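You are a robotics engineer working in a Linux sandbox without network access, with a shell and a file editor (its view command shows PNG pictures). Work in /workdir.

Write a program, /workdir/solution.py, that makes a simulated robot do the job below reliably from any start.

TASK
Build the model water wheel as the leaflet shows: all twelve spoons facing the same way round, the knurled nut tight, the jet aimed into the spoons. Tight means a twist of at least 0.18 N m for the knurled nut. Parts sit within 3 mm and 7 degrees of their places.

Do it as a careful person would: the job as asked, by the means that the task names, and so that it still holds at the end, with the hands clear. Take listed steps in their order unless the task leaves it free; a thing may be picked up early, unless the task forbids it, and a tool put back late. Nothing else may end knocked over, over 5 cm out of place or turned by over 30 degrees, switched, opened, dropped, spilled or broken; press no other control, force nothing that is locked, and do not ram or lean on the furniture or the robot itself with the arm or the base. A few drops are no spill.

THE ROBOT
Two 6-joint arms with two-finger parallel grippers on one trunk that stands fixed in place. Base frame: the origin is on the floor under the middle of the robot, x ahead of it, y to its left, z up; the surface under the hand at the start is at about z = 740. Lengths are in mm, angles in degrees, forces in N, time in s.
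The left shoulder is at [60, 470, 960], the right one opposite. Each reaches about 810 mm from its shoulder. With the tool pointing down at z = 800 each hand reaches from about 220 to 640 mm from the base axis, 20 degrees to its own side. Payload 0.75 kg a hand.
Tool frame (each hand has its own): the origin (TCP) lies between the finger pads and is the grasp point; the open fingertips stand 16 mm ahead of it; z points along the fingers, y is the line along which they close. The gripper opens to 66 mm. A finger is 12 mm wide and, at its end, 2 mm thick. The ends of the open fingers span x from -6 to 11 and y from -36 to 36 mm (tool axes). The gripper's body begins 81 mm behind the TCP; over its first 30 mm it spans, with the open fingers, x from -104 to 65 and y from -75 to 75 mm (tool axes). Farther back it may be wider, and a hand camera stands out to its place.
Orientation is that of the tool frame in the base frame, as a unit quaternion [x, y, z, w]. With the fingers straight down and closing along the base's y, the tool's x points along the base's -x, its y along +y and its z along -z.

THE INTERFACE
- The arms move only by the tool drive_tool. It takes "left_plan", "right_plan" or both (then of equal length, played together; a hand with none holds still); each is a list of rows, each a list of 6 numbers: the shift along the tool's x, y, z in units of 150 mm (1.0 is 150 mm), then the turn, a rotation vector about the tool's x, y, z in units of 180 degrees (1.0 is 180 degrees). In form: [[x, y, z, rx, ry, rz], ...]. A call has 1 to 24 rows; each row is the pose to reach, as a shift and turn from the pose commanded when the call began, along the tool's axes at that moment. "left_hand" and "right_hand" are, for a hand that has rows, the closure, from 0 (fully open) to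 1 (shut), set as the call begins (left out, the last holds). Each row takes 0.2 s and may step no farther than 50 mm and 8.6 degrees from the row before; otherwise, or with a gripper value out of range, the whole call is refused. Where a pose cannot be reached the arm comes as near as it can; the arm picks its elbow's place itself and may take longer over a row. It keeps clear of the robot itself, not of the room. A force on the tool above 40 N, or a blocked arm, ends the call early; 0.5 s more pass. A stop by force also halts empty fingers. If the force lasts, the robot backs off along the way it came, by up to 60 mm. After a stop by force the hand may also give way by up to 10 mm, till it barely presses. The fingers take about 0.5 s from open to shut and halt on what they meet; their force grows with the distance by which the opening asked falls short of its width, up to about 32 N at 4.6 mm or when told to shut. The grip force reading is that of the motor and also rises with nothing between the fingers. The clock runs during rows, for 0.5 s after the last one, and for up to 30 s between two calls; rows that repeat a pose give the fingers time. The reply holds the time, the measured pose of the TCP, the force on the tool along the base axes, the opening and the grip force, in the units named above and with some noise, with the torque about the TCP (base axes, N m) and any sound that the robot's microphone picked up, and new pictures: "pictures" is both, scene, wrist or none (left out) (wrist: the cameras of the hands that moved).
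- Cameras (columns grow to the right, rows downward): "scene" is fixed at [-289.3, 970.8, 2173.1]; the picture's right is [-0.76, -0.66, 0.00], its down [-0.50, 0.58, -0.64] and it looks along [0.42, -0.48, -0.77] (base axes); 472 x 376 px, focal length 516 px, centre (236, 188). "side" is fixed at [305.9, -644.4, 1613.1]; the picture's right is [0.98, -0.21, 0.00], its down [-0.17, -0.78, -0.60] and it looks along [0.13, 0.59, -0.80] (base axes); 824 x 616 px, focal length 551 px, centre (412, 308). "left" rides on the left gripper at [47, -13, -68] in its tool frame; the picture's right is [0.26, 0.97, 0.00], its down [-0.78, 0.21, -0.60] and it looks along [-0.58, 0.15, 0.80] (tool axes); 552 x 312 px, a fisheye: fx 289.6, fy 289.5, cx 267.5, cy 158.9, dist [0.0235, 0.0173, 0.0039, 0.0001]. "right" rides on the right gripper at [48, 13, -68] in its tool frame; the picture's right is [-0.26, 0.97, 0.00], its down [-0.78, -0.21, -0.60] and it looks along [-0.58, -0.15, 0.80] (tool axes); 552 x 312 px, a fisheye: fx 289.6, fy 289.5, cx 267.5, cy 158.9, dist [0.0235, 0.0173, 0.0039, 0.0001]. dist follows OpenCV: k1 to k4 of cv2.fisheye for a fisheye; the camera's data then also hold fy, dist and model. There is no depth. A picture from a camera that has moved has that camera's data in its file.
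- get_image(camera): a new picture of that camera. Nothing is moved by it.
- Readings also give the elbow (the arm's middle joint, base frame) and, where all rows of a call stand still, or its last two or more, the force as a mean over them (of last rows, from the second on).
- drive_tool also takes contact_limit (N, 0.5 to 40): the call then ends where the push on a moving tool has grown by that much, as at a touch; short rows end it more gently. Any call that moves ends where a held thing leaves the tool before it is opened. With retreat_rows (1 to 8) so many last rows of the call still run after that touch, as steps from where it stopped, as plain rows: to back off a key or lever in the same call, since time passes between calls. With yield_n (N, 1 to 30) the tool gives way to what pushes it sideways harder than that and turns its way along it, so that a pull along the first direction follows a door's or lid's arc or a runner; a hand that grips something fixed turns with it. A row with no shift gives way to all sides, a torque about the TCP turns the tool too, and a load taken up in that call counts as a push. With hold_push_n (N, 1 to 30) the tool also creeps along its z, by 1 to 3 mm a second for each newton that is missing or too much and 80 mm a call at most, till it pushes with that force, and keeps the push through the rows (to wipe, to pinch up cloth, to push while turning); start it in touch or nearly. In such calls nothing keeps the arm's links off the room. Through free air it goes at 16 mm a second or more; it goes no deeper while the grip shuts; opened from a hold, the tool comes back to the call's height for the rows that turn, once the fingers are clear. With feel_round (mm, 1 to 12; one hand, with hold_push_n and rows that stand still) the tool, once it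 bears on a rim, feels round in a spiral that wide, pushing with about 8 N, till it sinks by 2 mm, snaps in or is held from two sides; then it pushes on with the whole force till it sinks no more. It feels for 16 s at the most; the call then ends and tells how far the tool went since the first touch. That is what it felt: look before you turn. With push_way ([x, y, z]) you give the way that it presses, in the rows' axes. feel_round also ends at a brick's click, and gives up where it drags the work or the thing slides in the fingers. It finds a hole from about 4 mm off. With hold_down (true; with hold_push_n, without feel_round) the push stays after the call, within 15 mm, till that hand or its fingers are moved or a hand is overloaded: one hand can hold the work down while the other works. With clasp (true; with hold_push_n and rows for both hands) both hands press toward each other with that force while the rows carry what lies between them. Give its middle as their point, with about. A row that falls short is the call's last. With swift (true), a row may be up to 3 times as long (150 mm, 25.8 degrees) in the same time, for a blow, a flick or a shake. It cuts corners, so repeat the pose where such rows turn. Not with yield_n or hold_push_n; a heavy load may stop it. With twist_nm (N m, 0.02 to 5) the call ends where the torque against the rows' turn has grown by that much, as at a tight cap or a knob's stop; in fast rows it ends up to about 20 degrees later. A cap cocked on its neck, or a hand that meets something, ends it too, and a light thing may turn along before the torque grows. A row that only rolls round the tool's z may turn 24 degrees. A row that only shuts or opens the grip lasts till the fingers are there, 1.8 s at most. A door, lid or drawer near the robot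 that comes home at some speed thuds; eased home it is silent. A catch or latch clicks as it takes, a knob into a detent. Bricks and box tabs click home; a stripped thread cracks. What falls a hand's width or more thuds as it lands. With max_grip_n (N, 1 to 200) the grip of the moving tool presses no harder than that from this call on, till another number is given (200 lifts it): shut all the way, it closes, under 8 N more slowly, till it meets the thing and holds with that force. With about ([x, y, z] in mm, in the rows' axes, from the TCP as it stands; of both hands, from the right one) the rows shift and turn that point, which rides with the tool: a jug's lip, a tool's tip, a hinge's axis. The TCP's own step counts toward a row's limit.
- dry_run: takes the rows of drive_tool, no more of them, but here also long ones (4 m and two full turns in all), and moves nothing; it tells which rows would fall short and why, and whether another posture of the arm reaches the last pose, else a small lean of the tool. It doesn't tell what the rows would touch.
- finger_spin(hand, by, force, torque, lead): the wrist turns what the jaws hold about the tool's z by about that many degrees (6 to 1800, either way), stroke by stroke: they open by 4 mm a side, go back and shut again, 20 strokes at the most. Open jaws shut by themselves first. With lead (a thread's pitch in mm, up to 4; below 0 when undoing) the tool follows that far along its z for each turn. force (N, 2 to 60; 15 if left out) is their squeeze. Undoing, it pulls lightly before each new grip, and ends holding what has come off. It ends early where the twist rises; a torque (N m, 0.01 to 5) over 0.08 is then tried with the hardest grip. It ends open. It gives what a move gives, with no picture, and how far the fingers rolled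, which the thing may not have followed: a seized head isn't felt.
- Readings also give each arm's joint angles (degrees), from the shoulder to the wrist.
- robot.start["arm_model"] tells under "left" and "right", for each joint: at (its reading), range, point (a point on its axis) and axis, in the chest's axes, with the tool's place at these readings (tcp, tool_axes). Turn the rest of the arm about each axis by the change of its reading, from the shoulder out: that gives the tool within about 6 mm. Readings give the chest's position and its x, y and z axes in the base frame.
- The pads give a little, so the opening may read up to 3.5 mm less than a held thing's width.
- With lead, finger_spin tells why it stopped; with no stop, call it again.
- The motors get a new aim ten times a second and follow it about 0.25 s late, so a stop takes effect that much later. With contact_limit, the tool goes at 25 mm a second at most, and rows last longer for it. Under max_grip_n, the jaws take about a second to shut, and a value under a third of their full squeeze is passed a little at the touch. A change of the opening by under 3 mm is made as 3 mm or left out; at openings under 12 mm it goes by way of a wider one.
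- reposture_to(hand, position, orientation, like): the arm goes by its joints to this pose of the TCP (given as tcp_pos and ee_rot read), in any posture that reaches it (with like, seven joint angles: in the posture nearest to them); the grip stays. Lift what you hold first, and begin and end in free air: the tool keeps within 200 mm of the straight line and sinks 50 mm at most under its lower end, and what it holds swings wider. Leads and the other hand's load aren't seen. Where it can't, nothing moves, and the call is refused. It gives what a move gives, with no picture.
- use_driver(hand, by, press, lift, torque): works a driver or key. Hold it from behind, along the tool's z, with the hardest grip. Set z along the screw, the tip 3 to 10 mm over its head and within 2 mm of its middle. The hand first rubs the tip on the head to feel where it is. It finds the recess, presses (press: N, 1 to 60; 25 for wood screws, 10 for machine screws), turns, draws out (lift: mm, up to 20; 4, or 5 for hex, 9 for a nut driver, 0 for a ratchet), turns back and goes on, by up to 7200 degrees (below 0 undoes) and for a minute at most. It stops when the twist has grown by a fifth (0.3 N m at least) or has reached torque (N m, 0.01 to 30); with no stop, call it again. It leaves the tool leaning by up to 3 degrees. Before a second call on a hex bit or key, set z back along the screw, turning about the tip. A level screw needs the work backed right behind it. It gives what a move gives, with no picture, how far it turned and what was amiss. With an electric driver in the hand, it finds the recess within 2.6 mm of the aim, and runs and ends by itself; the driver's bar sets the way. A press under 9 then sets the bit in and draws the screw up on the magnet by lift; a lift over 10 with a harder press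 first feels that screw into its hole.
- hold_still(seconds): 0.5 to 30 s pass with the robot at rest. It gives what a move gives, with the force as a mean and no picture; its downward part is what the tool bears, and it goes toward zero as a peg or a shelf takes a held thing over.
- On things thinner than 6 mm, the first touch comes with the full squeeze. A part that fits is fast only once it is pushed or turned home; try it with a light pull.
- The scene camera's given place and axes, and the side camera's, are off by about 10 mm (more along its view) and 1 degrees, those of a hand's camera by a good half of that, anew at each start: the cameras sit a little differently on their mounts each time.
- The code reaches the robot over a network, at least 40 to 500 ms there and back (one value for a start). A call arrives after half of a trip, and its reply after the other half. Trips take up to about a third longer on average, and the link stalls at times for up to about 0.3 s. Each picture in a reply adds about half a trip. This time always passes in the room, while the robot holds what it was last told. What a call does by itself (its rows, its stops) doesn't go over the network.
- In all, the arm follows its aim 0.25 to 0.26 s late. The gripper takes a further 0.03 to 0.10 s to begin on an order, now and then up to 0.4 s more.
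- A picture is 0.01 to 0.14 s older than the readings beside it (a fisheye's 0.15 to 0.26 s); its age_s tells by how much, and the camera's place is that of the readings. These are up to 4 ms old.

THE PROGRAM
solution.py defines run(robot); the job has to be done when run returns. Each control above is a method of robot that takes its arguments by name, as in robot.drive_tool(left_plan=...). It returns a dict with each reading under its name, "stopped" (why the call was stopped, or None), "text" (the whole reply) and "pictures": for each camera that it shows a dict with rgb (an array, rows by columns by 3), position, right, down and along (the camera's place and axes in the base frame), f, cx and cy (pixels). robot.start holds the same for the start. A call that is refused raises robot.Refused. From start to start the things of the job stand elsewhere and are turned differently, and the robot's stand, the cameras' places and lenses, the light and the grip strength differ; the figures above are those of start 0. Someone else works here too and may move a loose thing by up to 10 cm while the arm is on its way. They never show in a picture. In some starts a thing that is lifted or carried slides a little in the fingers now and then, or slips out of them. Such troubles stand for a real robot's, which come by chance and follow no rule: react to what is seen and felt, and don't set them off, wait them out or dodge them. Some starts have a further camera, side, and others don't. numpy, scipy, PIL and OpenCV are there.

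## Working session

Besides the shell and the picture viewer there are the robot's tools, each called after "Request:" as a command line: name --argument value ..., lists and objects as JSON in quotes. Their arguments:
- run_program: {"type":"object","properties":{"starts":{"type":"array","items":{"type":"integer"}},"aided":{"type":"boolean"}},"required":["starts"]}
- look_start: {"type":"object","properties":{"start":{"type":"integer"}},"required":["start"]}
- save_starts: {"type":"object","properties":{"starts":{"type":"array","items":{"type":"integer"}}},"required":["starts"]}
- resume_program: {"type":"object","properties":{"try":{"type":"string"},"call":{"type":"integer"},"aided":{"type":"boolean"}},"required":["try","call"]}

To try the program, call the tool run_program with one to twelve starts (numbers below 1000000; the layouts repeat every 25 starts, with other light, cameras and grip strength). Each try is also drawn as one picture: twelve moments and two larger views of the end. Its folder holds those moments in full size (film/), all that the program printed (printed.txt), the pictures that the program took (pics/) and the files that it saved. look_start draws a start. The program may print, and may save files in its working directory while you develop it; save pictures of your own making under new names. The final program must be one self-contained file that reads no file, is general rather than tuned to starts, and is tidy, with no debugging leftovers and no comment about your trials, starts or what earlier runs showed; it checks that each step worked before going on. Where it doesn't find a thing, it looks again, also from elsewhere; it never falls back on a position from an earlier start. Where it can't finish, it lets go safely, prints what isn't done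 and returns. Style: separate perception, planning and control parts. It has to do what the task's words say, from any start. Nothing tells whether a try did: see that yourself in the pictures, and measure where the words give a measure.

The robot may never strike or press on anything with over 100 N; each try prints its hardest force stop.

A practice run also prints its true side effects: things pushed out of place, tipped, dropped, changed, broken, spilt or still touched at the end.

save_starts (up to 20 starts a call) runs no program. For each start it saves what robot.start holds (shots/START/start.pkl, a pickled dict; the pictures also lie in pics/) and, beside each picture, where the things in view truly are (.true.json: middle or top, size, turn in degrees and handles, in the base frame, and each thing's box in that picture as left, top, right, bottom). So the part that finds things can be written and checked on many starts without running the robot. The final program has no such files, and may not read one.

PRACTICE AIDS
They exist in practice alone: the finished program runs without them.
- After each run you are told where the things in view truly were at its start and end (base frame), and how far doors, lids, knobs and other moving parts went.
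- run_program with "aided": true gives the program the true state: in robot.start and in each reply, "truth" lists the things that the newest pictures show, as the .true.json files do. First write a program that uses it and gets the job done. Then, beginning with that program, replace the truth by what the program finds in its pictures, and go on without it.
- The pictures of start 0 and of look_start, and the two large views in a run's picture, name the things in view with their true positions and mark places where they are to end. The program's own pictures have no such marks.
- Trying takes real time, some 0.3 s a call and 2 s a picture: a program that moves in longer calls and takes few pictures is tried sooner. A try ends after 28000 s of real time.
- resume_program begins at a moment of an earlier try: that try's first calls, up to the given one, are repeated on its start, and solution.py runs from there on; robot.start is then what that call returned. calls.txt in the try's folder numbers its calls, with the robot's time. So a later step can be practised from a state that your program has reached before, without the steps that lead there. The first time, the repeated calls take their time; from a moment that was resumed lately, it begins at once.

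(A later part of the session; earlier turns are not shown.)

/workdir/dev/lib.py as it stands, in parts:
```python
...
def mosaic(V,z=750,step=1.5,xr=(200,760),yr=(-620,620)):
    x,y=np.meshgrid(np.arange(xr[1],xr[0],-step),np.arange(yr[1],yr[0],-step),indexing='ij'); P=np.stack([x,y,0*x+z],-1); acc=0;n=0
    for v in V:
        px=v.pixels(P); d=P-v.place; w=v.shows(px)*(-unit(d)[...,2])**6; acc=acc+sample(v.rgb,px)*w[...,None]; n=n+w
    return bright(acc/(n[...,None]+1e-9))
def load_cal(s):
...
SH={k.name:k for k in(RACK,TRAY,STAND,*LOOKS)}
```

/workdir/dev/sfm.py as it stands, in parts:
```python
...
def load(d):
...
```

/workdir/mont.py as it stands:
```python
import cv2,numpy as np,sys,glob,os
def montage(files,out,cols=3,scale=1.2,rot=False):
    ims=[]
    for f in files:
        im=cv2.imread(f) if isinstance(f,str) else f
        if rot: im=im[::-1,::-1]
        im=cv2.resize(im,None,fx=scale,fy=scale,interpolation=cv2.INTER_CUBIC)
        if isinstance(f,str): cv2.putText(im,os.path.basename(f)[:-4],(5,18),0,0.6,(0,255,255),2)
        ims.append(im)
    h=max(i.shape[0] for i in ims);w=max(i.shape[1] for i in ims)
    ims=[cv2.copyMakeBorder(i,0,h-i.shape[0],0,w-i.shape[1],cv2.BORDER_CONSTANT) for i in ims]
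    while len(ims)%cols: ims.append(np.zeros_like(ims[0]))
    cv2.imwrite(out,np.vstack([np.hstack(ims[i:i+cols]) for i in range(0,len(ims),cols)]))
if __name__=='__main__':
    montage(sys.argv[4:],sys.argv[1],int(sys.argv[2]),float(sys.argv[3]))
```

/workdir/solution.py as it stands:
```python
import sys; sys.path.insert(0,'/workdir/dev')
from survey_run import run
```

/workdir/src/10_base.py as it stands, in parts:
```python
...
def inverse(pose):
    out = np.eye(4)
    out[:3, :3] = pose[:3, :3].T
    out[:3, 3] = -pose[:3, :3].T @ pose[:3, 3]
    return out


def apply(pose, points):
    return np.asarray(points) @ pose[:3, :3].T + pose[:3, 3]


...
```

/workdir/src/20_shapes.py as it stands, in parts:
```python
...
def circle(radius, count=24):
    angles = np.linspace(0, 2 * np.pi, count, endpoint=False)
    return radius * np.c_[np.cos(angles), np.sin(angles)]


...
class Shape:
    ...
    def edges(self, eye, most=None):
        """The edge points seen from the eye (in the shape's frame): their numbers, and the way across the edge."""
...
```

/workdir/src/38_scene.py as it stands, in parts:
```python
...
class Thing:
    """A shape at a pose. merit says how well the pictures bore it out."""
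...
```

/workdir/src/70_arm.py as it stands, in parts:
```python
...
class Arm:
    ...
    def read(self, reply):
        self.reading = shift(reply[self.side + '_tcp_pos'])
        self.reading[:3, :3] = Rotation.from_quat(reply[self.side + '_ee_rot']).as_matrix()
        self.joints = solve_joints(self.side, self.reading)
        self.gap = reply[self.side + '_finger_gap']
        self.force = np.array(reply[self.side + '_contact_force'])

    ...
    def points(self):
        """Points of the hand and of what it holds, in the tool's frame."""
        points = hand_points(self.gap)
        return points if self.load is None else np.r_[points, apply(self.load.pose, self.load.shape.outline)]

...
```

```bash
cd /workdir; cat src/50_find.py src/55_calibrate.py
```

```text
# ----------------------------------------------------------------------------------------------------------------
# Perception: finding things
# ----------------------------------------------------------------------------------------------------------------

GOOD_MERIT, FAIR_MERIT = 0.8, 0.66


def ramp(values, low, high):
    return np.clip((values - low) / (high - low), 0, 1)


def glare(colours):
    return 0.6 * ramp(colours[..., 0], 0.35, 0.55)


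def brass(colours):
    return np.maximum(ramp(colours[..., 2], 0.02, 0.16) * ramp(colours[..., 1], 0.55, 0.35), glare(colours))


def copper(colours):
    return np.maximum(ramp(colours[..., 1], 0.15, 0.4) * ramp(colours[..., 2], -0.3, -0.15), 0.7 * glare(colours))


def red_paint(colours):
    return ramp(colours[..., 1], 0.35, 0.7) * ramp(colours[..., 2], 0.0, -0.15)


def dark_wood(colours):
    return ramp(colours[..., 1], 0.0, 0.15) * ramp(colours[..., 1], 0.7, 0.5) * ramp(colours[..., 2], 0.05, -0.05)


def pale_wood(colours):
    return (ramp(colours[..., 1], -0.02, -0.12) * ramp(colours[..., 1], -0.45, -0.35) * ramp(colours[..., 0], -0.45, -0.15)
            * ramp(colours[..., 2], -0.3, -0.22) * ramp(colours[..., 2], 0.08, 0.0))


def turned(poses, step, span=360):
    return [rz(yaw) @ pose for pose in poses for yaw in range(0, span, step)]


def leaning(angle):
    return [rz(yaw) @ rx(angle) @ rz(-yaw) for yaw in range(0, 360, 45)]


Looks = namedtuple('Looks', 'tint heights rests twins')
RING_RESTS = [rx(0), *leaning(25), *turned([rx(90)], 20, 180)]
LOOKS = {
    HUB: Looks(dark_wood, (19, 31), turned([rx(0)], 5, 30), turned([rx(0)], 30, 90)),
    COVER: Looks(red_paint, (6, 16), [rx(0), *leaning(15)], [rx(0), rx(180)]),
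    WASHER: Looks(copper, (8, 13, 18, 25), RING_RESTS, [rx(0)]),
    NOZZLE: Looks(copper, (18, 29, 40, 51), turned([rx(90), rx(-90), *[ry(a) for a in range(0, 360, 30)]], 20), [rx(0), rx(180)]),
    PULLEY: Looks(pale_wood, (18, 23, 28, 35), RING_RESTS, turned([rx(0)], 22, 80)),
    SPOON: Looks(brass, (7, 13, 19, 25, 31), turned([rx(-90), rx(0), rx(180)], 10), [rx(a) for a in (0, 90, 180, 270)]),
    NUT: Looks(brass, (12, 17, 22, 29), RING_RESTS, [rx(0)])}


class Chart:
    """Views laid on a level plane and averaged: their colours, a tint, and their edges as doubled angles."""

    def __init__(self, views, z, bounds, cell, tint=None):
        (x0, y0), (x1, y1) = bounds
        self.points = np.moveaxis(np.mgrid[x0:x1:cell, y0:y1:cell, z:z + 1][..., 0], 0, -1).astype(np.float32)
        self.cell = cell
        sums = np.zeros(self.points.shape[:2] + (7,), np.float32)
        for view in views:
            reach = 1.5 * (view.place[2] - z)
            first, last = (np.maximum((view.place[:2] + r - bounds[0]) / cell, 0).astype(int) for r in (-reach, reach))
            window = slice(first[0], last[0]), slice(first[1], last[1])
            points = self.points[window]
            if min(points.shape[:2]) < 5:
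                continue
            pixels = view.pixels(points)
            weight = cv2.erode(sample(view.free, pixels, cv2.INTER_NEAREST), np.ones((5, 5)))
            if weight.any():
                weight = weight * np.square(np.square(unit(points - view.place)[..., 2]))
                colours = view.colours(sample(cv2.GaussianBlur(view.rgb, (0, 0), 0.45 * cell), pixels))
                gx, gy = (cv2.Sobel(colours, -1, 1 - a, a, scale=1 / 8) for a in (1, 0))
                edges = np.dstack([dot(gx, gx) - dot(gy, gy), 2 * dot(gx, gy)])
                edges /= np.hypot(edges[..., :1], edges[..., 1:]) + 0.05 ** 2
                sums[window] += np.dstack([colours, edges, tint(colours) if tint else 0 * weight, np.ones_like(weight)]) * weight[..., None]
        self.seen = sums[..., 6] > 0.1
        self.colours = sums[..., :3] / (sums[..., 6:] + 1e-6)
        self.layers = cv2.split(sums[..., 3:6] / (sums[..., 6:] + 0.1))


def stencil(shape, pose, cell):
    """What a shape looks like from above, to go with the layers of a chart."""
    ids, across = shape.edges(apply(inverse(pose), 2000 * UP))
    outline, (ax, ay, _) = apply(pose, shape.points[ids]), (across @ pose[:3, :3].T).T
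    half = int(shape.radius / cell) + 2
    kernels = []
    for points, values in ((outline, ax * ax - ay * ay), (outline, 2 * ax * ay), (apply(pose, shape.skin), 0.6)):
        kernel = np.zeros((2 * half + 1,) * 2, np.float32)
        np.add.at(kernel, tuple(np.round(points[:, :2] / cell).astype(int).T + half), values)
        kernels.append(cv2.GaussianBlur(kernel, (3, 3), 0.6) / len(points))
    return kernels


def proposals(charts, shape, rests, count, apart):
    """The best places for a shape in any of these orientations; no two are both near and turned alike."""
    found, cell = [], charts[0].cell
    for rest in rests:
        centred = rest @ shift(-shape.centre)
        kernels = stencil(shape, centred, cell)
        scores = np.array([sum(cv2.filter2D(layer, -1, kernel, borderType=cv2.BORDER_CONSTANT)
                               for layer, kernel in zip(chart.layers, kernels)) for chart in charts])
        best = scores.max(0)
        peaks = np.argwhere(best == cv2.dilate(best, np.ones((int(2 * apart / cell) + 1,) * 2)))
        for x, y in peaks[np.argsort(-best[tuple(peaks.T)])[:count]]:
            found.append((best[x, y], Thing(shape, shift(charts[scores[:, x, y].argmax()].points[x, y]) @ centred)))
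    kept = []
    for score, thing in sorted(found, key=lambda item: -item[0]):
        if not any(np.linalg.norm((thing.centre - other.centre)[:2]) < apart and alike(thing, other) for _, other in kept):
            kept.append((score, thing))
            if len(kept) == count:
                break
    return kept


def alike(a, b):
    """Whether two things of one shape are turned much the same way."""
    return all(angle_between(a.pose[:3, axis], b.pose[:3, axis]) < 35 for axis in ((0, 2) if a.shape is NOZZLE else (0,)))


def best_views(views, point, count):
    """Those views that show a point best."""
    around = point + 20 * np.array([[1, 0, 0], [-1, 0, 0], [0, 1, 0], [0, -1, 0], [0, 0, 0]])
    merits = [view.shows(view.pixels(around)).mean() ** 2 * (view.place - point)[2] / np.square(view.place - point).sum()
              for view in views]
    return [views[k] for k in np.argsort(merits)[::-1][:count] if merits[k] > 0]


def edge_share(views, thing, others=(), slack=1.0):
    """How much of a thing's edges the views bear out."""
    values = np.concatenate([[0.0]] + [support(view, trace_edges(view, thing, others, 300), slack) for view in views])
    return values.sum() / (len(values) + 10)


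def tint_share(views, thing, others=()):
    """How much of a thing has the right colour in the views."""
    points, values = apply(thing.pose, thing.shape.outline), [[0.0]]
    for view in views:
        pixels = view.pixels(points + 0.1 * (thing.centre - points))
        seen = view.shows(pixels) & unhidden(view, thing, points, others)
        values.append(LOOKS[thing.shape].tint(view.colours(sample(view.rgb, pixels)[None]))[0, seen])
    return np.concatenate(values).mean()


def merit(views, thing, others=(), slack=1.0):
    return edge_share(views, thing, others, slack) + 0.4 * tint_share(views, thing, others)


def overlap(thing, others):
    """How much of a thing lies in the space that other parts take."""
    return (distances_to([other for other in others if other.shape in LOOKS], apply(thing.pose, thing.shape.inner)) < 0.5).mean()


def find_landmark(views, shape, bounds):
    """The rack, the tray or the stand, flat on the table."""
    chart = Chart(views, TABLE + (19 if shape is STAND else MAT), np.array(bounds), 4.0)
    found = []
    for _, guess in proposals([chart], shape, turned([rx(0)], 3, 180), 3, 20):
        near = best_views(views, guess.centre, 8)
        for yaw in (0, 90, 180, 270):
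            pose = shift(*guess.centre[:2], TABLE) @ rz(heading(guess.pose[:2, 0]) + yaw)
            thing = align(near, Thing(shape, pose), FLAT_SD, (7, 5, 3), pivot=pose, most=250)
            found.append((edge_share(near, thing, slack=2.0), thing))
    return max(found, key=lambda item: item[0])[1]


def settle(views, guess, others):
    """The best fit near a guess, among the ways of lying that look alike from above; and its merit."""
    shape, sd = guess.shape, np.array([8, 8, 8, 15, 15, 15])
    near = best_views(views, guess.centre, 6)
    tries = [align(near[:4], Thing(shape, guess.pose @ turn_about(shape.centre, twin)), sd, (6, 4, 2.4), most=120)
             for twin in LOOKS[shape].twins]
    tries = sorted(tries, key=lambda thing: -merit(near[:4], thing, slack=1.5))[:2]
    tries = [align(near, thing, sd, (2.4, 1.5, 1.2), others, most=200) for thing in tries]
    return max(((merit(near, thing, others), thing) for thing in tries), key=lambda item: item[0])


def windows(views, shape, scene, known, bounds):
    """Parts of the table that have the colour of a shape and are not taken by a known thing; the likeliest first."""
    looks = LOOKS[shape]
    charts = [Chart(views, TABLE + height, bounds, 4.0, looks.tint) for height in (looks.heights[0], looks.heights[-1])]
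    tint = np.maximum(*(chart.layers[2] for chart in charts)) * (scene.off_leaflet(charts[0].points) > -15)
    for thing in known:
        if thing.shape in LOOKS:
            cells = np.round((apply(thing.pose, thing.shape.outline)[:, 1::-1] - bounds[0, ::-1]) / 4).astype(np.int32)
            cv2.fillConvexPoly(tint, cv2.convexHull(cells), 0)
    size = int(min(shape.radius, 50) / 5) | 1
    tint = cv2.blur(tint, (size, size))
    labels, _ = ndimage.label(cv2.dilate(np.uint8(tint > 0.22), np.ones((size, size))))
    margin = np.array([[-0.8], [0.8]]) * shape.radius
    return [bounds[0] + 4 * np.array([[x.start, y.start], [x.stop, y.stop]]) + margin
            for x, y in sorted(ndimage.find_objects(labels), key=lambda box: -tint[box].max())]


def find(views, shape, scene, known, count=1, bounds=None, raised=0.0):
    """Up to so many things of a shape, beside the known ones."""
    looks, found = LOOKS[shape], []
    bounds = scene.bounds if bounds is None else np.clip(bounds, *scene.bounds)
    while len(found) < count:
        wanted, guesses, fits = count - len(found), [], []
        for window in windows(views, shape, scene, known + found, bounds)[:wanted + 4]:
            charts = [Chart(views, TABLE + raised + height, window, 2.0, looks.tint) for height in looks.heights]
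            guesses += proposals(charts, shape, looks.rests, 2 * wanted + 8, 12)
        before = len(found)
        for _, guess in sorted(guesses, key=lambda item: -item[0]):
            good = [thing for value, thing in fits if value > GOOD_MERIT + 0.05]
            if overlap(guess, known + found + good) < 0.3 and len(fits) < 2 * wanted + 8:
                fits.append(settle(views, guess, known + found))
        for value, thing in sorted(fits, key=lambda item: -item[0]):
            if value > FAIR_MERIT and len(found) < count and overlap(thing, known + found) < 0.12:
                thing.merit = value
                found.append(thing)
        if len(found) == before:
            break
    return found
# ----------------------------------------------------------------------------------------------------------------
# Perception: calibration
# ----------------------------------------------------------------------------------------------------------------

FLAT_SD = np.array([20, 20, 0.05, 0.01, 0.01, 5])


def finger_blocks(view, spread, columns):
    """Matches for the ends of the hand's own fingers; they bear on the camera's place on its mount."""
    bare = copy.copy(view)
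    bare.free = cv2.erode(np.ones_like(view.free), np.ones((5, 5)), borderValue=0)
    traces = [trace_edges(bare, Thing(FINGER_END, view.tool @ pose)) for pose in finger_poses(view.gap)]
    return [(match_edges(bare, trace, spread), columns, -adjoint(view.pose)) for trace in traces]


def mean_view(views):
    """The mean of views of one camera: the fingers stay sharp and all else fades."""
    view = copy.copy(views[0])
    view.rgb, view.tensors = np.mean([view.rgb for view in views], 0), {}
    return view


def calibrate_eye(survey):
    fingers, calibration = survey[-1], survey[-1].calibration
    for spread in (10, 8, 6, 4, 3, 2, 1.5):
        blocks = finger_blocks(fingers, spread, np.arange(6))
        calibration.errors[12:] += best_step(blocks, Calibration.SD[12:], calibration.errors[12:], spread)
        fingers.locate()


def calibrate_wrist(survey):
    """Finds the errors of the wrist's joints roughly, as those with which the views agree best on the table's colours."""
    views, calibration = survey[:-1], survey[-1].calibration
    grid = np.mgrid[240:660:8, -500:500:8, TABLE + 8:TABLE + 9].reshape(3, -1).T
    grid = grid[grid[:, 1] * INWARD[calibration.side] < 100]
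    colours = [cv2.GaussianBlur(view.colours(view.rgb)[..., 1:], (0, 0), 2) for view in views]

    def disagreement(errors):
        calibration.errors[3:6] = errors
        values, weights = [], []
        for view, colour in zip(views, colours):
            view.pose = calibration.tool(view.joints) @ calibration.eye
            pixels = view.pixels(grid)
            values.append(sample(colour, pixels))
            weights.append(view.shows(pixels) * unit(grid - view.place)[:, 2] ** 4)
        values, weights = np.array(values), np.array(weights)[..., None]
        mean = (values * weights).sum(0) / (weights.sum(0) + 1e-9)
        return (np.minimum(abs(values - mean), 0.2) * weights).sum() / weights.sum()

    start = min(itertools.product((-4, 0, 4), (-4, 0, 4), [0]), key=disagreement)
    simplex = np.r_[[start], start + 2 * np.eye(3)]
    best = optimize.minimize(disagreement, start, method='Nelder-Mead', options=dict(initial_simplex=simplex, xatol=0.25))
    calibration.errors[3:6] = best.x


def calibrate_colour(survey):
    chart = Chart(survey[:-1], TABLE, np.array([[200, -600], [800, 600]]), 8.0)
    colours = chart.colours[chart.seen]
    wood = np.percentile(colours, 60, axis=0)
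    for _ in range(5):
        wood = np.average(colours, 0, np.exp(-np.square((colours - wood) / [0.3, 0.1, 0.1]).sum(1)) + 1e-9)
    survey[-1].calibration.wood += wood


def calibrate(surveys, landmarks, spreads):
    """Adjusts the arms' calibrations, and the places of landmarks that lie flat on the table, to the views.

    Both are given by side. The last view of each survey is the one of its fingers.
    """
    calibrations = [views[0].calibration for views in surveys.values()]
    things = list(dict.fromkeys(itertools.chain(*landmarks.values())))
    columns = {item: 18 * k + np.arange(18) for k, item in enumerate(calibrations)}
    columns.update({item: 18 * len(calibrations) + 6 * k + np.arange(6) for k, item in enumerate(things)})
    sd = np.r_[np.tile(Calibration.SD, len(calibrations)), np.tile(FLAT_SD, len(things))]
    for spread in spreads:
        blocks = []
        for side, (*views, fingers) in surveys.items():
            own = columns[fingers.calibration]
            blocks += 4 * finger_blocks(fingers, min(spread, 2), own[12:])
            for view in views:
                slopes = view.calibration.slopes(view.joints)
                blocks += [(match_edges(view, trace_edges(view, thing, landmarks[side], 400), spread),
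                            np.r_[own, columns[thing]], np.c_[-slopes, adjoint(thing.pose)])
                           for thing in landmarks[side] if np.linalg.norm((thing.place - view.place)[:2]) < 480]
        gone = np.concatenate([item.errors for item in calibrations] + [np.zeros(6 * len(things))])
        step = best_step(blocks, sd, gone, spread)
        for item in calibrations:
            item.errors += step[columns[item]]
        for thing in things:
            moved = thing.pose @ nudge(step[columns[thing]])
            thing.pose = shift(*moved[:2, 3], TABLE) @ rz(heading(moved[:2, 0]))
        for view in itertools.chain(*surveys.values()):
            view.locate()


def mismatch(surveys, mats):
    """The move that lays what the right arm has seen on what the left has seen, judged by each other's mats."""
    middle = (mats[LEFT].place + mats[RIGHT].place) / 2
    moves = np.array([shift(x, y, 0) @ turn_about(middle, rz(yaw))
                      for x, y, yaw in itertools.product(range(-36, 37, 4), range(-36, 37, 4), (-3, -1.5, 0, 1.5, 3))])
    scores = np.zeros(len(moves))
    for side, mat, poses in ((LEFT, mats[RIGHT], moves), (RIGHT, mats[LEFT], np.linalg.inv(moves))):
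        for view in best_views(surveys[side][:-1], (middle + mat.place) / 2, 5):
            trace = trace_edges(view, mat, most=200)
            pixels = view.pixels(apply_each(poses, trace.points))
            strength = edge_strength(view, pixels, trace.steps, 2.0) * view.shows(pixels)
            scores += (strength / (strength + 0.05)).sum(1)
    return moves[scores.argmax()]


def read_surveys(views):
    """Calibrates both arms by their surveys. Returns the rack, the tray and the stand."""
    surveys, mats, stands = {}, {}, {}
    for side, shape in ((LEFT, RACK), (RIGHT, TRAY)):
        own = [view for view in views if view.calibration.side == side]
        surveys[side] = own + [mean_view(own)]
        for step in (calibrate_eye, calibrate_wrist, calibrate_colour):
            step(surveys[side])
            for view in surveys[side]:
                view.locate()
        mats[side] = find_landmark(own, shape, np.array([[150, -330], [800, 330]]) - [0, 300 * INWARD[side]])
        stands[side] = find_landmark(own, STAND, [[150, -350], [800, 300]])
        calibrate({side: surveys[side]}, {side: [mats[side], stands[side]]}, (6, 4, 3, 2))
    move = mismatch(surveys, mats)
    errors = surveys[RIGHT][0].calibration.errors
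    errors[0] += heading(move[:2, 0])
    errors[6:9] += apply(move, SHOULDERS[RIGHT]) - SHOULDERS[RIGHT]
    for thing in (mats[RIGHT], stands[RIGHT]):
        thing.pose = move @ thing.pose
    for view in surveys[RIGHT]:
        view.locate()
    calibrate(surveys, {side: [*mats.values(), stands[side]] for side in surveys}, (5, 4, 3, 2, 1.5, 1.2))
    return mats[LEFT], mats[RIGHT], stands[views[-1].calibration.side]
```

```bash
cd /workdir; cat src/60_space.py src/70_arm.py dev/lib.py dev/survey_run.py dev/t4.py dev/t7.py
```

```text
# ----------------------------------------------------------------------------------------------------------------
# Planning: free space and routes
# ----------------------------------------------------------------------------------------------------------------

TRAVEL = np.array([9.0, 9.0, 7.0, 3.5, 4.0, 1.6])
ROUTE_ROOM = 12.0


def hand_points(gap):
    return np.r_[finger_points(gap), PALM.points]


def hand_things(tool, gap):
    return [Thing(PALM, tool)] + [Thing(FINGER, tool @ pose) for pose in finger_poses(gap)]


def travel(a, b):
    """About how far (mm) the hand goes between two sets of joint angles."""
    return np.linalg.norm((b - a) * TRAVEL, axis=-1)


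def plan_route(scene, arm, goal, things):
    """Joint angles, from one to the next of which the arm can go straight, ending at the goal; None if there are none."""
    points, start = arm.points(), arm.joints

    def room(path):
        return scene.room(apply_each([arm.calibration.tool(joints) for joints in path], points), things).min(1)

    ends = np.minimum(room([start, goal]) - 1.5, ROUTE_ROOM)

    def free(a, b):
        path = np.linspace(a, b, int(travel(a, b) / 14) + 2)
        needed = np.minimum(ends[0] + 0.1 * travel(start, path), ends[1] + 0.1 * travel(goal, path))
        return all((room(path[k::4]) >= np.minimum(needed[k::4], ROUTE_ROOM)).all() for k in range(min(4, len(path))))

    def escapes(joints):
        pose, back = arm.calibration.tool(joints), unit((SHOULDERS[arm.side] - arm.calibration.tool(joints)[:3, 3]) * [1, 1, 0])
        poses = [shift(UP * up + back * inward) @ pose for up, inward in ((50, 0), (50, 50), (110, 30), (110, 110), (0, 90))]
        poses += [shift(UP * 60) @ pose @ shift(0, 0, -60), pose @ shift(0, 0, -70)]
        return [joints] + [via for via in arm.calibration.rough_joints(poses) if joint_room(via) > 0 and free(joints, via)]

    if free(start, goal):
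        return [goal]
    firsts, lasts = escapes(start), escapes(goal)
    pairs = sorted(itertools.product(firsts, lasts), key=lambda p: travel(start, p[0]) + travel(*p) + travel(p[1], goal))
    for first, last in pairs[1:]:
        if free(first, last):
            return [first, last, goal]
    for swing, reach in itertools.product((0, -20, 20), ((-5, 95), (-30, 115), (10, 65))):
        for first, last in pairs[::3]:
            middle = (first + last) / 2
            middle[:3] = middle[0] + swing * INWARD[arm.side], *reach
            if free(first, middle) and free(middle, last):
                return [first, middle, last, goal]
    return None


def sight_line(calibration):
    """The direction (in the tool's frame) of the middle of what the camera sees beside the fingers."""
    return unit([-0.38, -0.1 * calibration.eye[1, 3] / 13, 0.92])


def viewpoint(calibration, point, height, lean, roll, veer=0.0):
    """The tool's pose from which its camera, so high above a point, looks at it."""
    turn = pointing(bearing_of(calibration.side, point) + veer, lean, roll)
    sight = turn[:3, :3] @ sight_line(calibration)
    return shift(point + sight * height / min(sight[2], -0.4)) @ turn @ shift(-calibration.eye[:3, 3])


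def survey_poses(calibration):
    """Poses from which the camera sees its half of the table twice over, with the wrist turned every way."""
    side = calibration.side
    stops = [(-14, 300, -12, 0), (-10, 470, 0, 0), (0, 620, 15, 10), (25, 630, 10, -20), (48, 660, 18, 0), (30, 470, -10, 15),
             (40, 320, -15, -10), (57, 500, 10, 85), (42, 480, 20, 95), (26, 400, 0, 90), (10, 420, 10, 80),
             (-8, 290, 12, 160), (-2, 450, 30, 165), (14, 570, 35, 165), (30, 400, 25, 165), (48, 580, 35, 160),
             (38, 560, 15, -100), (6, 440, 10, -90)]
    return [viewpoint(calibration, apply(shift(SHOULDERS[side] * [1, 1, 0]) @ rz(INWARD[side] * bearing), [reach, 0, TABLE]),
                      250, lean, INWARD[side] * roll) for bearing, reach, lean, roll in stops]
# ----------------------------------------------------------------------------------------------------------------
# Control
# ----------------------------------------------------------------------------------------------------------------

ROW_UNITS = np.array([150.0, 150.0, 150.0, 180.0, 180.0, 180.0])
MOST_ROWS = 24


class Arm:
    """Leads one arm, with allowance for the sag and the friction of its joints."""

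    def __init__(self, robot, side):
        self.robot, self.side = robot, side
        self.read(robot.start)
        picture = robot.start['pictures'][side]
        camera = shift(picture['position'])
        camera[:3, :3] = Rotation.from_matrix(np.c_[picture['right'], picture['down'], picture['along']]).as_matrix()
        self.calibration = Calibration(side, inverse(self.reading) @ camera)
        self.command, self.sure = self.reading, False
        self.trims = np.zeros((2, 6))
        self.closure = 0.0
        self.load = None

    def read(self, reply):
        self.reading = shift(reply[self.side + '_tcp_pos'])
        self.reading[:3, :3] = Rotation.from_quat(reply[self.side + '_ee_rot']).as_matrix()
        self.joints = solve_joints(self.side, self.reading)
        self.gap = reply[self.side + '_finger_gap']
        self.force = np.array(reply[self.side + '_contact_force'])

    @property
    def pose(self):
        return self.calibration.tool(self.joints)

    def points(self):
        """Points of the hand and of what it holds, in the tool's frame."""
        points = hand_points(self.gap)
        return points if self.load is None else np.r_[points, apply(self.load.pose, self.load.shape.outline)]

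    def things(self):
        """The arm and what it holds, as things to keep clear of."""
        frames = self.calibration.frames(self.joints)
        held = [] if self.load is None else [Thing(self.load.shape, frames[-1] @ self.load.pose)]
        return hand_things(frames[-1], self.gap) + [Thing(ARM_LINK, frames[3] @ shift(0, 0, -FOREARM))] + held

    def band(self, joints):
        return np.array(sag_and_friction(self.side, joints, 0.0 if self.load is None else self.load.shape.mass)) + self.trims

    def rebase(self):
        """Commands the pose at which the arm stands, so that the command is known. Only in free air."""
        joints = self.joints - self.band(self.joints)[0]
        pose, sign = tool_pose(self.side, joints), INWARD[self.side]
        like = np.insert(joints * [sign, 1, 1, sign, 1, sign], 2, 0.0)
        self.read(self.robot.reposture_to(hand=self.side, position=pose[:3, 3].tolist(), like=like.tolist(),
                                          orientation=Rotation.from_matrix(pose[:3, :3]).as_quat().tolist()))
        self.command, self.sure = pose, True

    def play(self, poses, **options):
        """Commands poses, one to a row, with more rows between those that are too far apart."""
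        rows, before = [], self.command
        for pose in poses:
            step = step_between(before, pose)
            rows += poses_between(before, pose, int(max(np.linalg.norm(step[:3]) / 47, np.linalg.norm(step[3:]) / 8.3)) + 1)
            before = pose
        for part in np.array_split(rows, -(-len(rows) // MOST_ROWS))[:-1]:
            self.call(part)
        return self.call(np.array_split(rows, -(-len(rows) // MOST_ROWS))[-1], **options)

    def call(self, rows, **options):
        plan = [(step_between(self.command, row) / ROW_UNITS).tolist() for row in rows]
        reply = self.robot.drive_tool(**{self.side + '_plan': plan, self.side + '_hand': self.closure}, **options)
        self.read(reply)
        self.command = rows[-1]
        if reply['stopped']:
            self.command, self.sure = self.reading, False
            raise Trouble(f'the {self.side} arm was stopped: {reply["stopped"]}')
        return reply

    def follow(self, aims, free=True, picture=False):
        """Leads the joints through aims, one to a row, and lets them come to rest. It learns from free moves."""
        commands, before, push = [], self.joints, np.zeros(6)
        for aim in aims:
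            push = np.clip(push + (aim - before) / 0.02, -1, 1)
            sag, friction = self.band(aim)
            commands.append(aim - sag + push * friction)
            before = aim
        commands += [commands[-1]] * 2 + [aims[-1] - sag]
        reply = self.play([tool_pose(self.side, joints) for joints in commands], pictures='wrist' if picture else 'none')
        if free:
            miss = np.clip(self.joints - aims[-1], -0.3, 0.3) * (abs(push) == 1)
            self.trims += 0.12 * np.array([miss, -miss * push])
        return self.view_of(reply) if picture else None

    def go_by(self, route, picture=False):
        """Goes through free air, straight in the joints from one end of a leg to the next."""
        aims, before = [], self.joints
        for joints in route:
            length = travel(before, joints)
            if length > 1 or joints is route[-1]:
                turn = np.linalg.norm(step_between(tool_pose(self.side, before), tool_pose(self.side, joints))[3:])
                count = int(max(length / 34, turn / 7, abs(joints - before).max() / 7.5)) + 2
                shares = np.interp(np.arange(1, count + 1), [0, 1, count - 1, count], [0, 0.5, count - 1.5, count - 1]) / (count - 1)
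                aims += list(before + np.outer(shares, joints - before))
                before = joints
        return self.follow(aims, picture=picture)

    def go_along(self, poses, free=True, picture=False):
        """Leads the tool through poses, one to a row."""
        aims = np.array([self.calibration.joints(pose) for pose in poses])
        if joint_room(aims).min() < -2:
            raise Trouble(f'the {self.side} arm cannot reach that')
        return self.follow([self.joints + 0.02 * np.clip((aims[0] - self.joints) / 0.02, -1, 1), *aims], free, picture)

    def go_straight(self, pose, pace=8.0, free=True, picture=False):
        """Goes to a pose in a straight line, by so many mm a row."""
        step = step_between(self.pose, pose)
        count = int(max(np.linalg.norm(step[:3]), 3 * np.linalg.norm(step[3:])) / pace) + 1
        return self.go_along(poses_between(self.pose, pose, count), free, picture)

    def set_gap(self, gap, **options):
        self.closure = float(np.clip(1 - gap / FULL_GAP, 0, 1))
        self.call([self.command] * 2, **options)

    def view_of(self, reply):
        return View(reply['pictures'][self.side], self.calibration, self.joints, self.gap)

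    def look(self):
        reply = self.robot.get_image(camera=self.side)
        if self.side + '_tcp_pos' in reply:
            self.read(reply)
        return self.view_of(reply)
import sys,glob,pickle,time,json,os
sys.path[:0]=['/workdir/dev','/workdir']
for _f in sorted(glob.glob('/workdir/src/*.py')): exec(compile(open(_f).read(),_f,'exec'))
from mont import montage
np.set_printoptions(suppress=True,linewidth=200,precision=2)
def load_survey(s):
    f=sorted(glob.glob(f'/workdir/runs/*_start{s}/survey.pkl'))[-1]; out,mounts=pickle.load(open(f,'rb'))
    C={k:Calibration(k,m) for k,m in mounts.items()}
    V=[View(o['picture'],C[o['side']],o['joints'],o['gap']) for o in out]
    return V,C,out
def bright(rgb,g=0.75): return (255*(rgb[...,::-1]/255.)**g).astype(np.uint8)
def overlay(v,things,scale=2,others=()):
    im=cv2.resize(bright(v.rgb),None,fx=scale,fy=scale,interpolation=cv2.INTER_CUBIC)
    for t in things:
        for p in trace_edges(v,t,others).pixels: cv2.circle(im,tuple(np.round(((p+0.5)*scale-0.5)*16).astype(int)),10,(255,255,0),-1,cv2.LINE_AA,4)
    return im
def closeup(v,things,P,half,size=400,others=(),draw=True):
    z=unit(P-v.place); x=unit(np.cross(v.pose[:3,1],z)); y=np.cross(z,x); g=np.linspace(-half,half,size)
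    m=v.pixels(P+g[None,:,None]*x+g[:,None,None]*y).astype(np.float32)
    im=bright(cv2.remap(v.rgb,m,None,cv2.INTER_LANCZOS4))
    for t in things if draw else ():
        d=trace_edges(v,t,others).points-v.place; d=d*(np.linalg.norm(P-v.place)/(d@z))[:,None]
        for p in (np.c_[d@x,d@y]+half)/(2*half)*(size-1): cv2.circle(im,tuple(np.round(p*16).astype(int)),12,(255,255,0),-1,cv2.LINE_AA,4)
    return im
def mosaic(V,z=750,step=1.5,xr=(200,760),yr=(-620,620)):
    x,y=np.meshgrid(np.arange(xr[1],xr[0],-step),np.arange(yr[1],yr[0],-step),indexing='ij'); P=np.stack([x,y,0*x+z],-1); acc=0;n=0
    for v in V:
        px=v.pixels(P); d=P-v.place; w=v.shows(px)*(-unit(d)[...,2])**6; acc=acc+sample(v.rgb,px)*w[...,None]; n=n+w
    return bright(acc/(n[...,None]+1e-9))
def load_cal(s):
    V,C,out=load_survey(s); e,P=pickle.load(open(f'/workdir/v/cal{s}.pkl','rb'))
    for k in C: C[k].errors,C[k].wood=e[k]
    for v in V: v.locate()
    W=[Thing(a,p) for a,p in zip((RACK,TRAY,STAND),P)]
    T={}
    for o in out:
        for t in o['truth']: T[(t['name'],tuple(t['centre'])) if 'spoon' in t['name'] else t['name']]=t
    return V,C,W,T
SH={k.name:k for k in(RACK,TRAY,STAND,*LOOKS)}
from lib import *
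class Spy:
    def __init__(s,r): s.r=r; s.start=r.start; s.truth={}; s.n=0; s.last=None
    def __getattr__(s,name):
        def f(**k):
            rep=getattr(s.r,name)(**k); s.n+=1; s.last=rep
            s.seen=rep.get('truth'); return rep
        return f
def run(robot):
    robot=Spy(robot); t0=time.time(); arms={s:Arm(robot,s) for s in(LEFT,RIGHT)}; scene=Scene(); out=[]
    def go(arm,pose,picture=False):
        other=arms[LEFT if arm.side==RIGHT else RIGHT]; q=arm.calibration.joints(pose)
        v=arm.go_by(plan_route(scene,arm,q,other.things()),picture)
        if picture: out.append(dict(side=arm.side,picture=robot.last['pictures'][arm.side],joints=arm.joints,gap=arm.gap,goal=q,truth=robot.seen,trims=arm.trims.copy()))
    for a in arms.values(): a.rebase()
    park=lambda a: shift(330,-450*INWARD[a.side],980)@pointing(0,0,0)
    go(arms[LEFT],park(arms[LEFT]))
    for side in(RIGHT,LEFT):
        a=arms[side]
        for p in survey_poses(a.calibration): go(a,p,True)
        go(a,park(a))
    pickle.dump((out,{s:a.calibration.mount for s,a in arms.items()}),open('survey.pkl','wb'))
    print(robot.n,'calls',round(time.time()-t0),'s; keys',len(robot.get_image(camera='left')))
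from lib import *
for s in map(int,sys.argv[1:]):
    V,C,out=load_survey(s); t=time.time(); W=list(read_surveys(V)); t1=time.time()-t
    T={t['name']:t for o in out for t in o['truth']}
    sh=np.array([edge_share(best_views([v for v in V if v.calibration.side==sd],w.centre,6),w,W) for sd in C for w in W])
    pickle.dump(({k:(c.errors,c.wood) for k,c in C.items()},[w.pose for w in W]),open(f'/workdir/v/cal{s}.pkl','wb'))
    V,C,W,T=load_cal(s); sc=Scene(); sc.furnish(*W); line=f'{s}: {t1:.0f}s {sh} yaw {heading(W[2].pose[:2,0])-90-T["wheel stand"]["yaw"]:.1f}\n   '
    for shape in LOOKS:
        t=time.time(); n=12 if shape is SPOON else 1
        f=find(V,shape,sc,sc.things,n); sc.things+=f
        line+=f' {shape.name}({time.time()-t:.0f}s) '+' '.join(f'{x.merit*100:.0f}' for x in f)
    off=W[2].place-T['wheel stand']['centre']; off[2]=0
    d=[min(np.linalg.norm(k.centre-off-t['centre']) for k in sc.all(SPOON)) for key,t in T.items() if 'spoon' in t['name']]
    print(line,np.round(sorted(d)[-3:],1),flush=True)
    pickle.dump([(k.shape.name,k.pose) for k in sc.things],open(f'/workdir/v/things{s}.pkl','wb'))
from lib import *
SH={k.name:k for k in(RACK,TRAY,STAND,*LOOKS)}
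ims=[]
for s in map(int,sys.argv[2].split(',')):
    V,C,W,T=load_cal(s); K=[Thing(SH[n],p) for n,p in pickle.load(open(f'/workdir/v/things{s}.pkl','rb'))]
    for t in K:
        if t.shape.name in sys.argv[1].split(','):
            for v in best_views(V,t.centre,int(sys.argv[3])):
                im=closeup(v,[t],t.centre,max(42,t.shape.radius*1.15),int(sys.argv[5]),K); cv2.putText(im,f'{s} {merit(best_views(V,t.centre,6),t,K)*100:.0f}',(3,14),0,.5,(0,0,255),2); ims.append(im)
montage(ims,'/workdir/v/a.png',int(sys.argv[4]),1)
```

View /workdir/start0/pics/000_side.png

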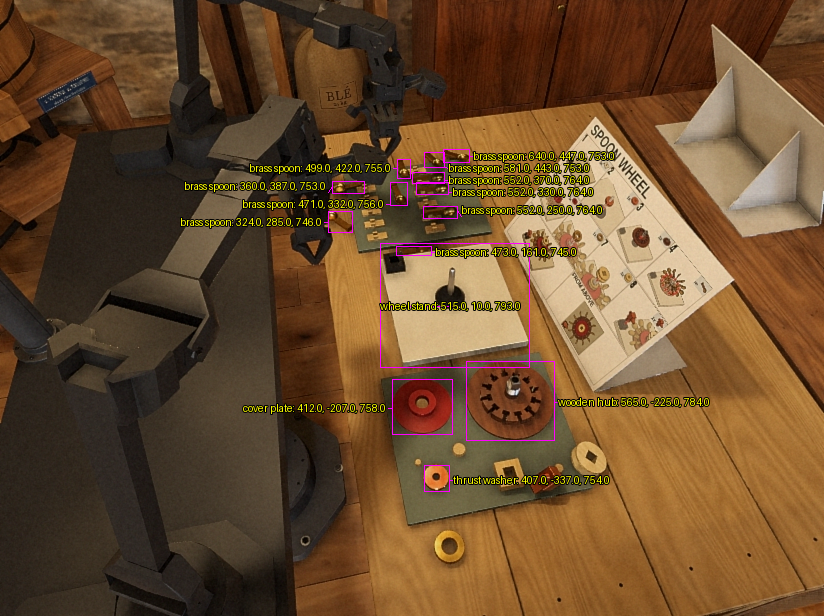

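```bash
cd /workdir; cat > build.py <<'EOF'
import glob,sys
parts=[open(f).read().strip('\n') for f in sorted(glob.glob('/workdir/src/*.py'))]
open('/workdir/'+(sys.argv[1] if len(sys.argv)>1 else 'solution.py'),'w').write('\n\n\n'.join(parts)+'\n')
EOF
python3 - <<'EOF'
s=open('/workdir/src/20_shapes.py').read()
if not s.startswith('#'):
    s='# '+'-'*112+'\n# Shapes\n# '+'-'*112+'\n\n'+s
    open('/workdir/src/20_shapes.py','w').write(s)
EOF
cat > dev/t8.py <<'EOF'
from lib import *
ims=[]
for s in map(int,sys.argv[1].split(',')):
    V,C,W,T=load_cal(s); K=[Thing(SH[n],p) for n,p in pickle.load(open(f'/workdir/v/things{s}.pkl','rb'))]
    step=1.0; xr=(200,800); yr=(-560,560)
    im=mosaic(V,752,step,xr,yr).copy()
    for t in K:
        if t.shape in LOOKS:
            ids,_=t.shape.edges(apply(inverse(t.pose),t.centre+2000*UP))
            for p in apply(t.pose,t.shape.points[ids]): cv2.circle(im,(int((yr[1]-p[1])/step),int((xr[1]-p[0])/step)),0,(255,255,0),-1)
    ims.append(im)
cv2.imwrite('/workdir/v/a.png',np.vstack(ims))
EOF
export OMP_NUM_THREADS=1 OPENBLAS_NUM_THREADS=1; cd dev; python3 t8.py 7,10
```

```text
(no output)
```

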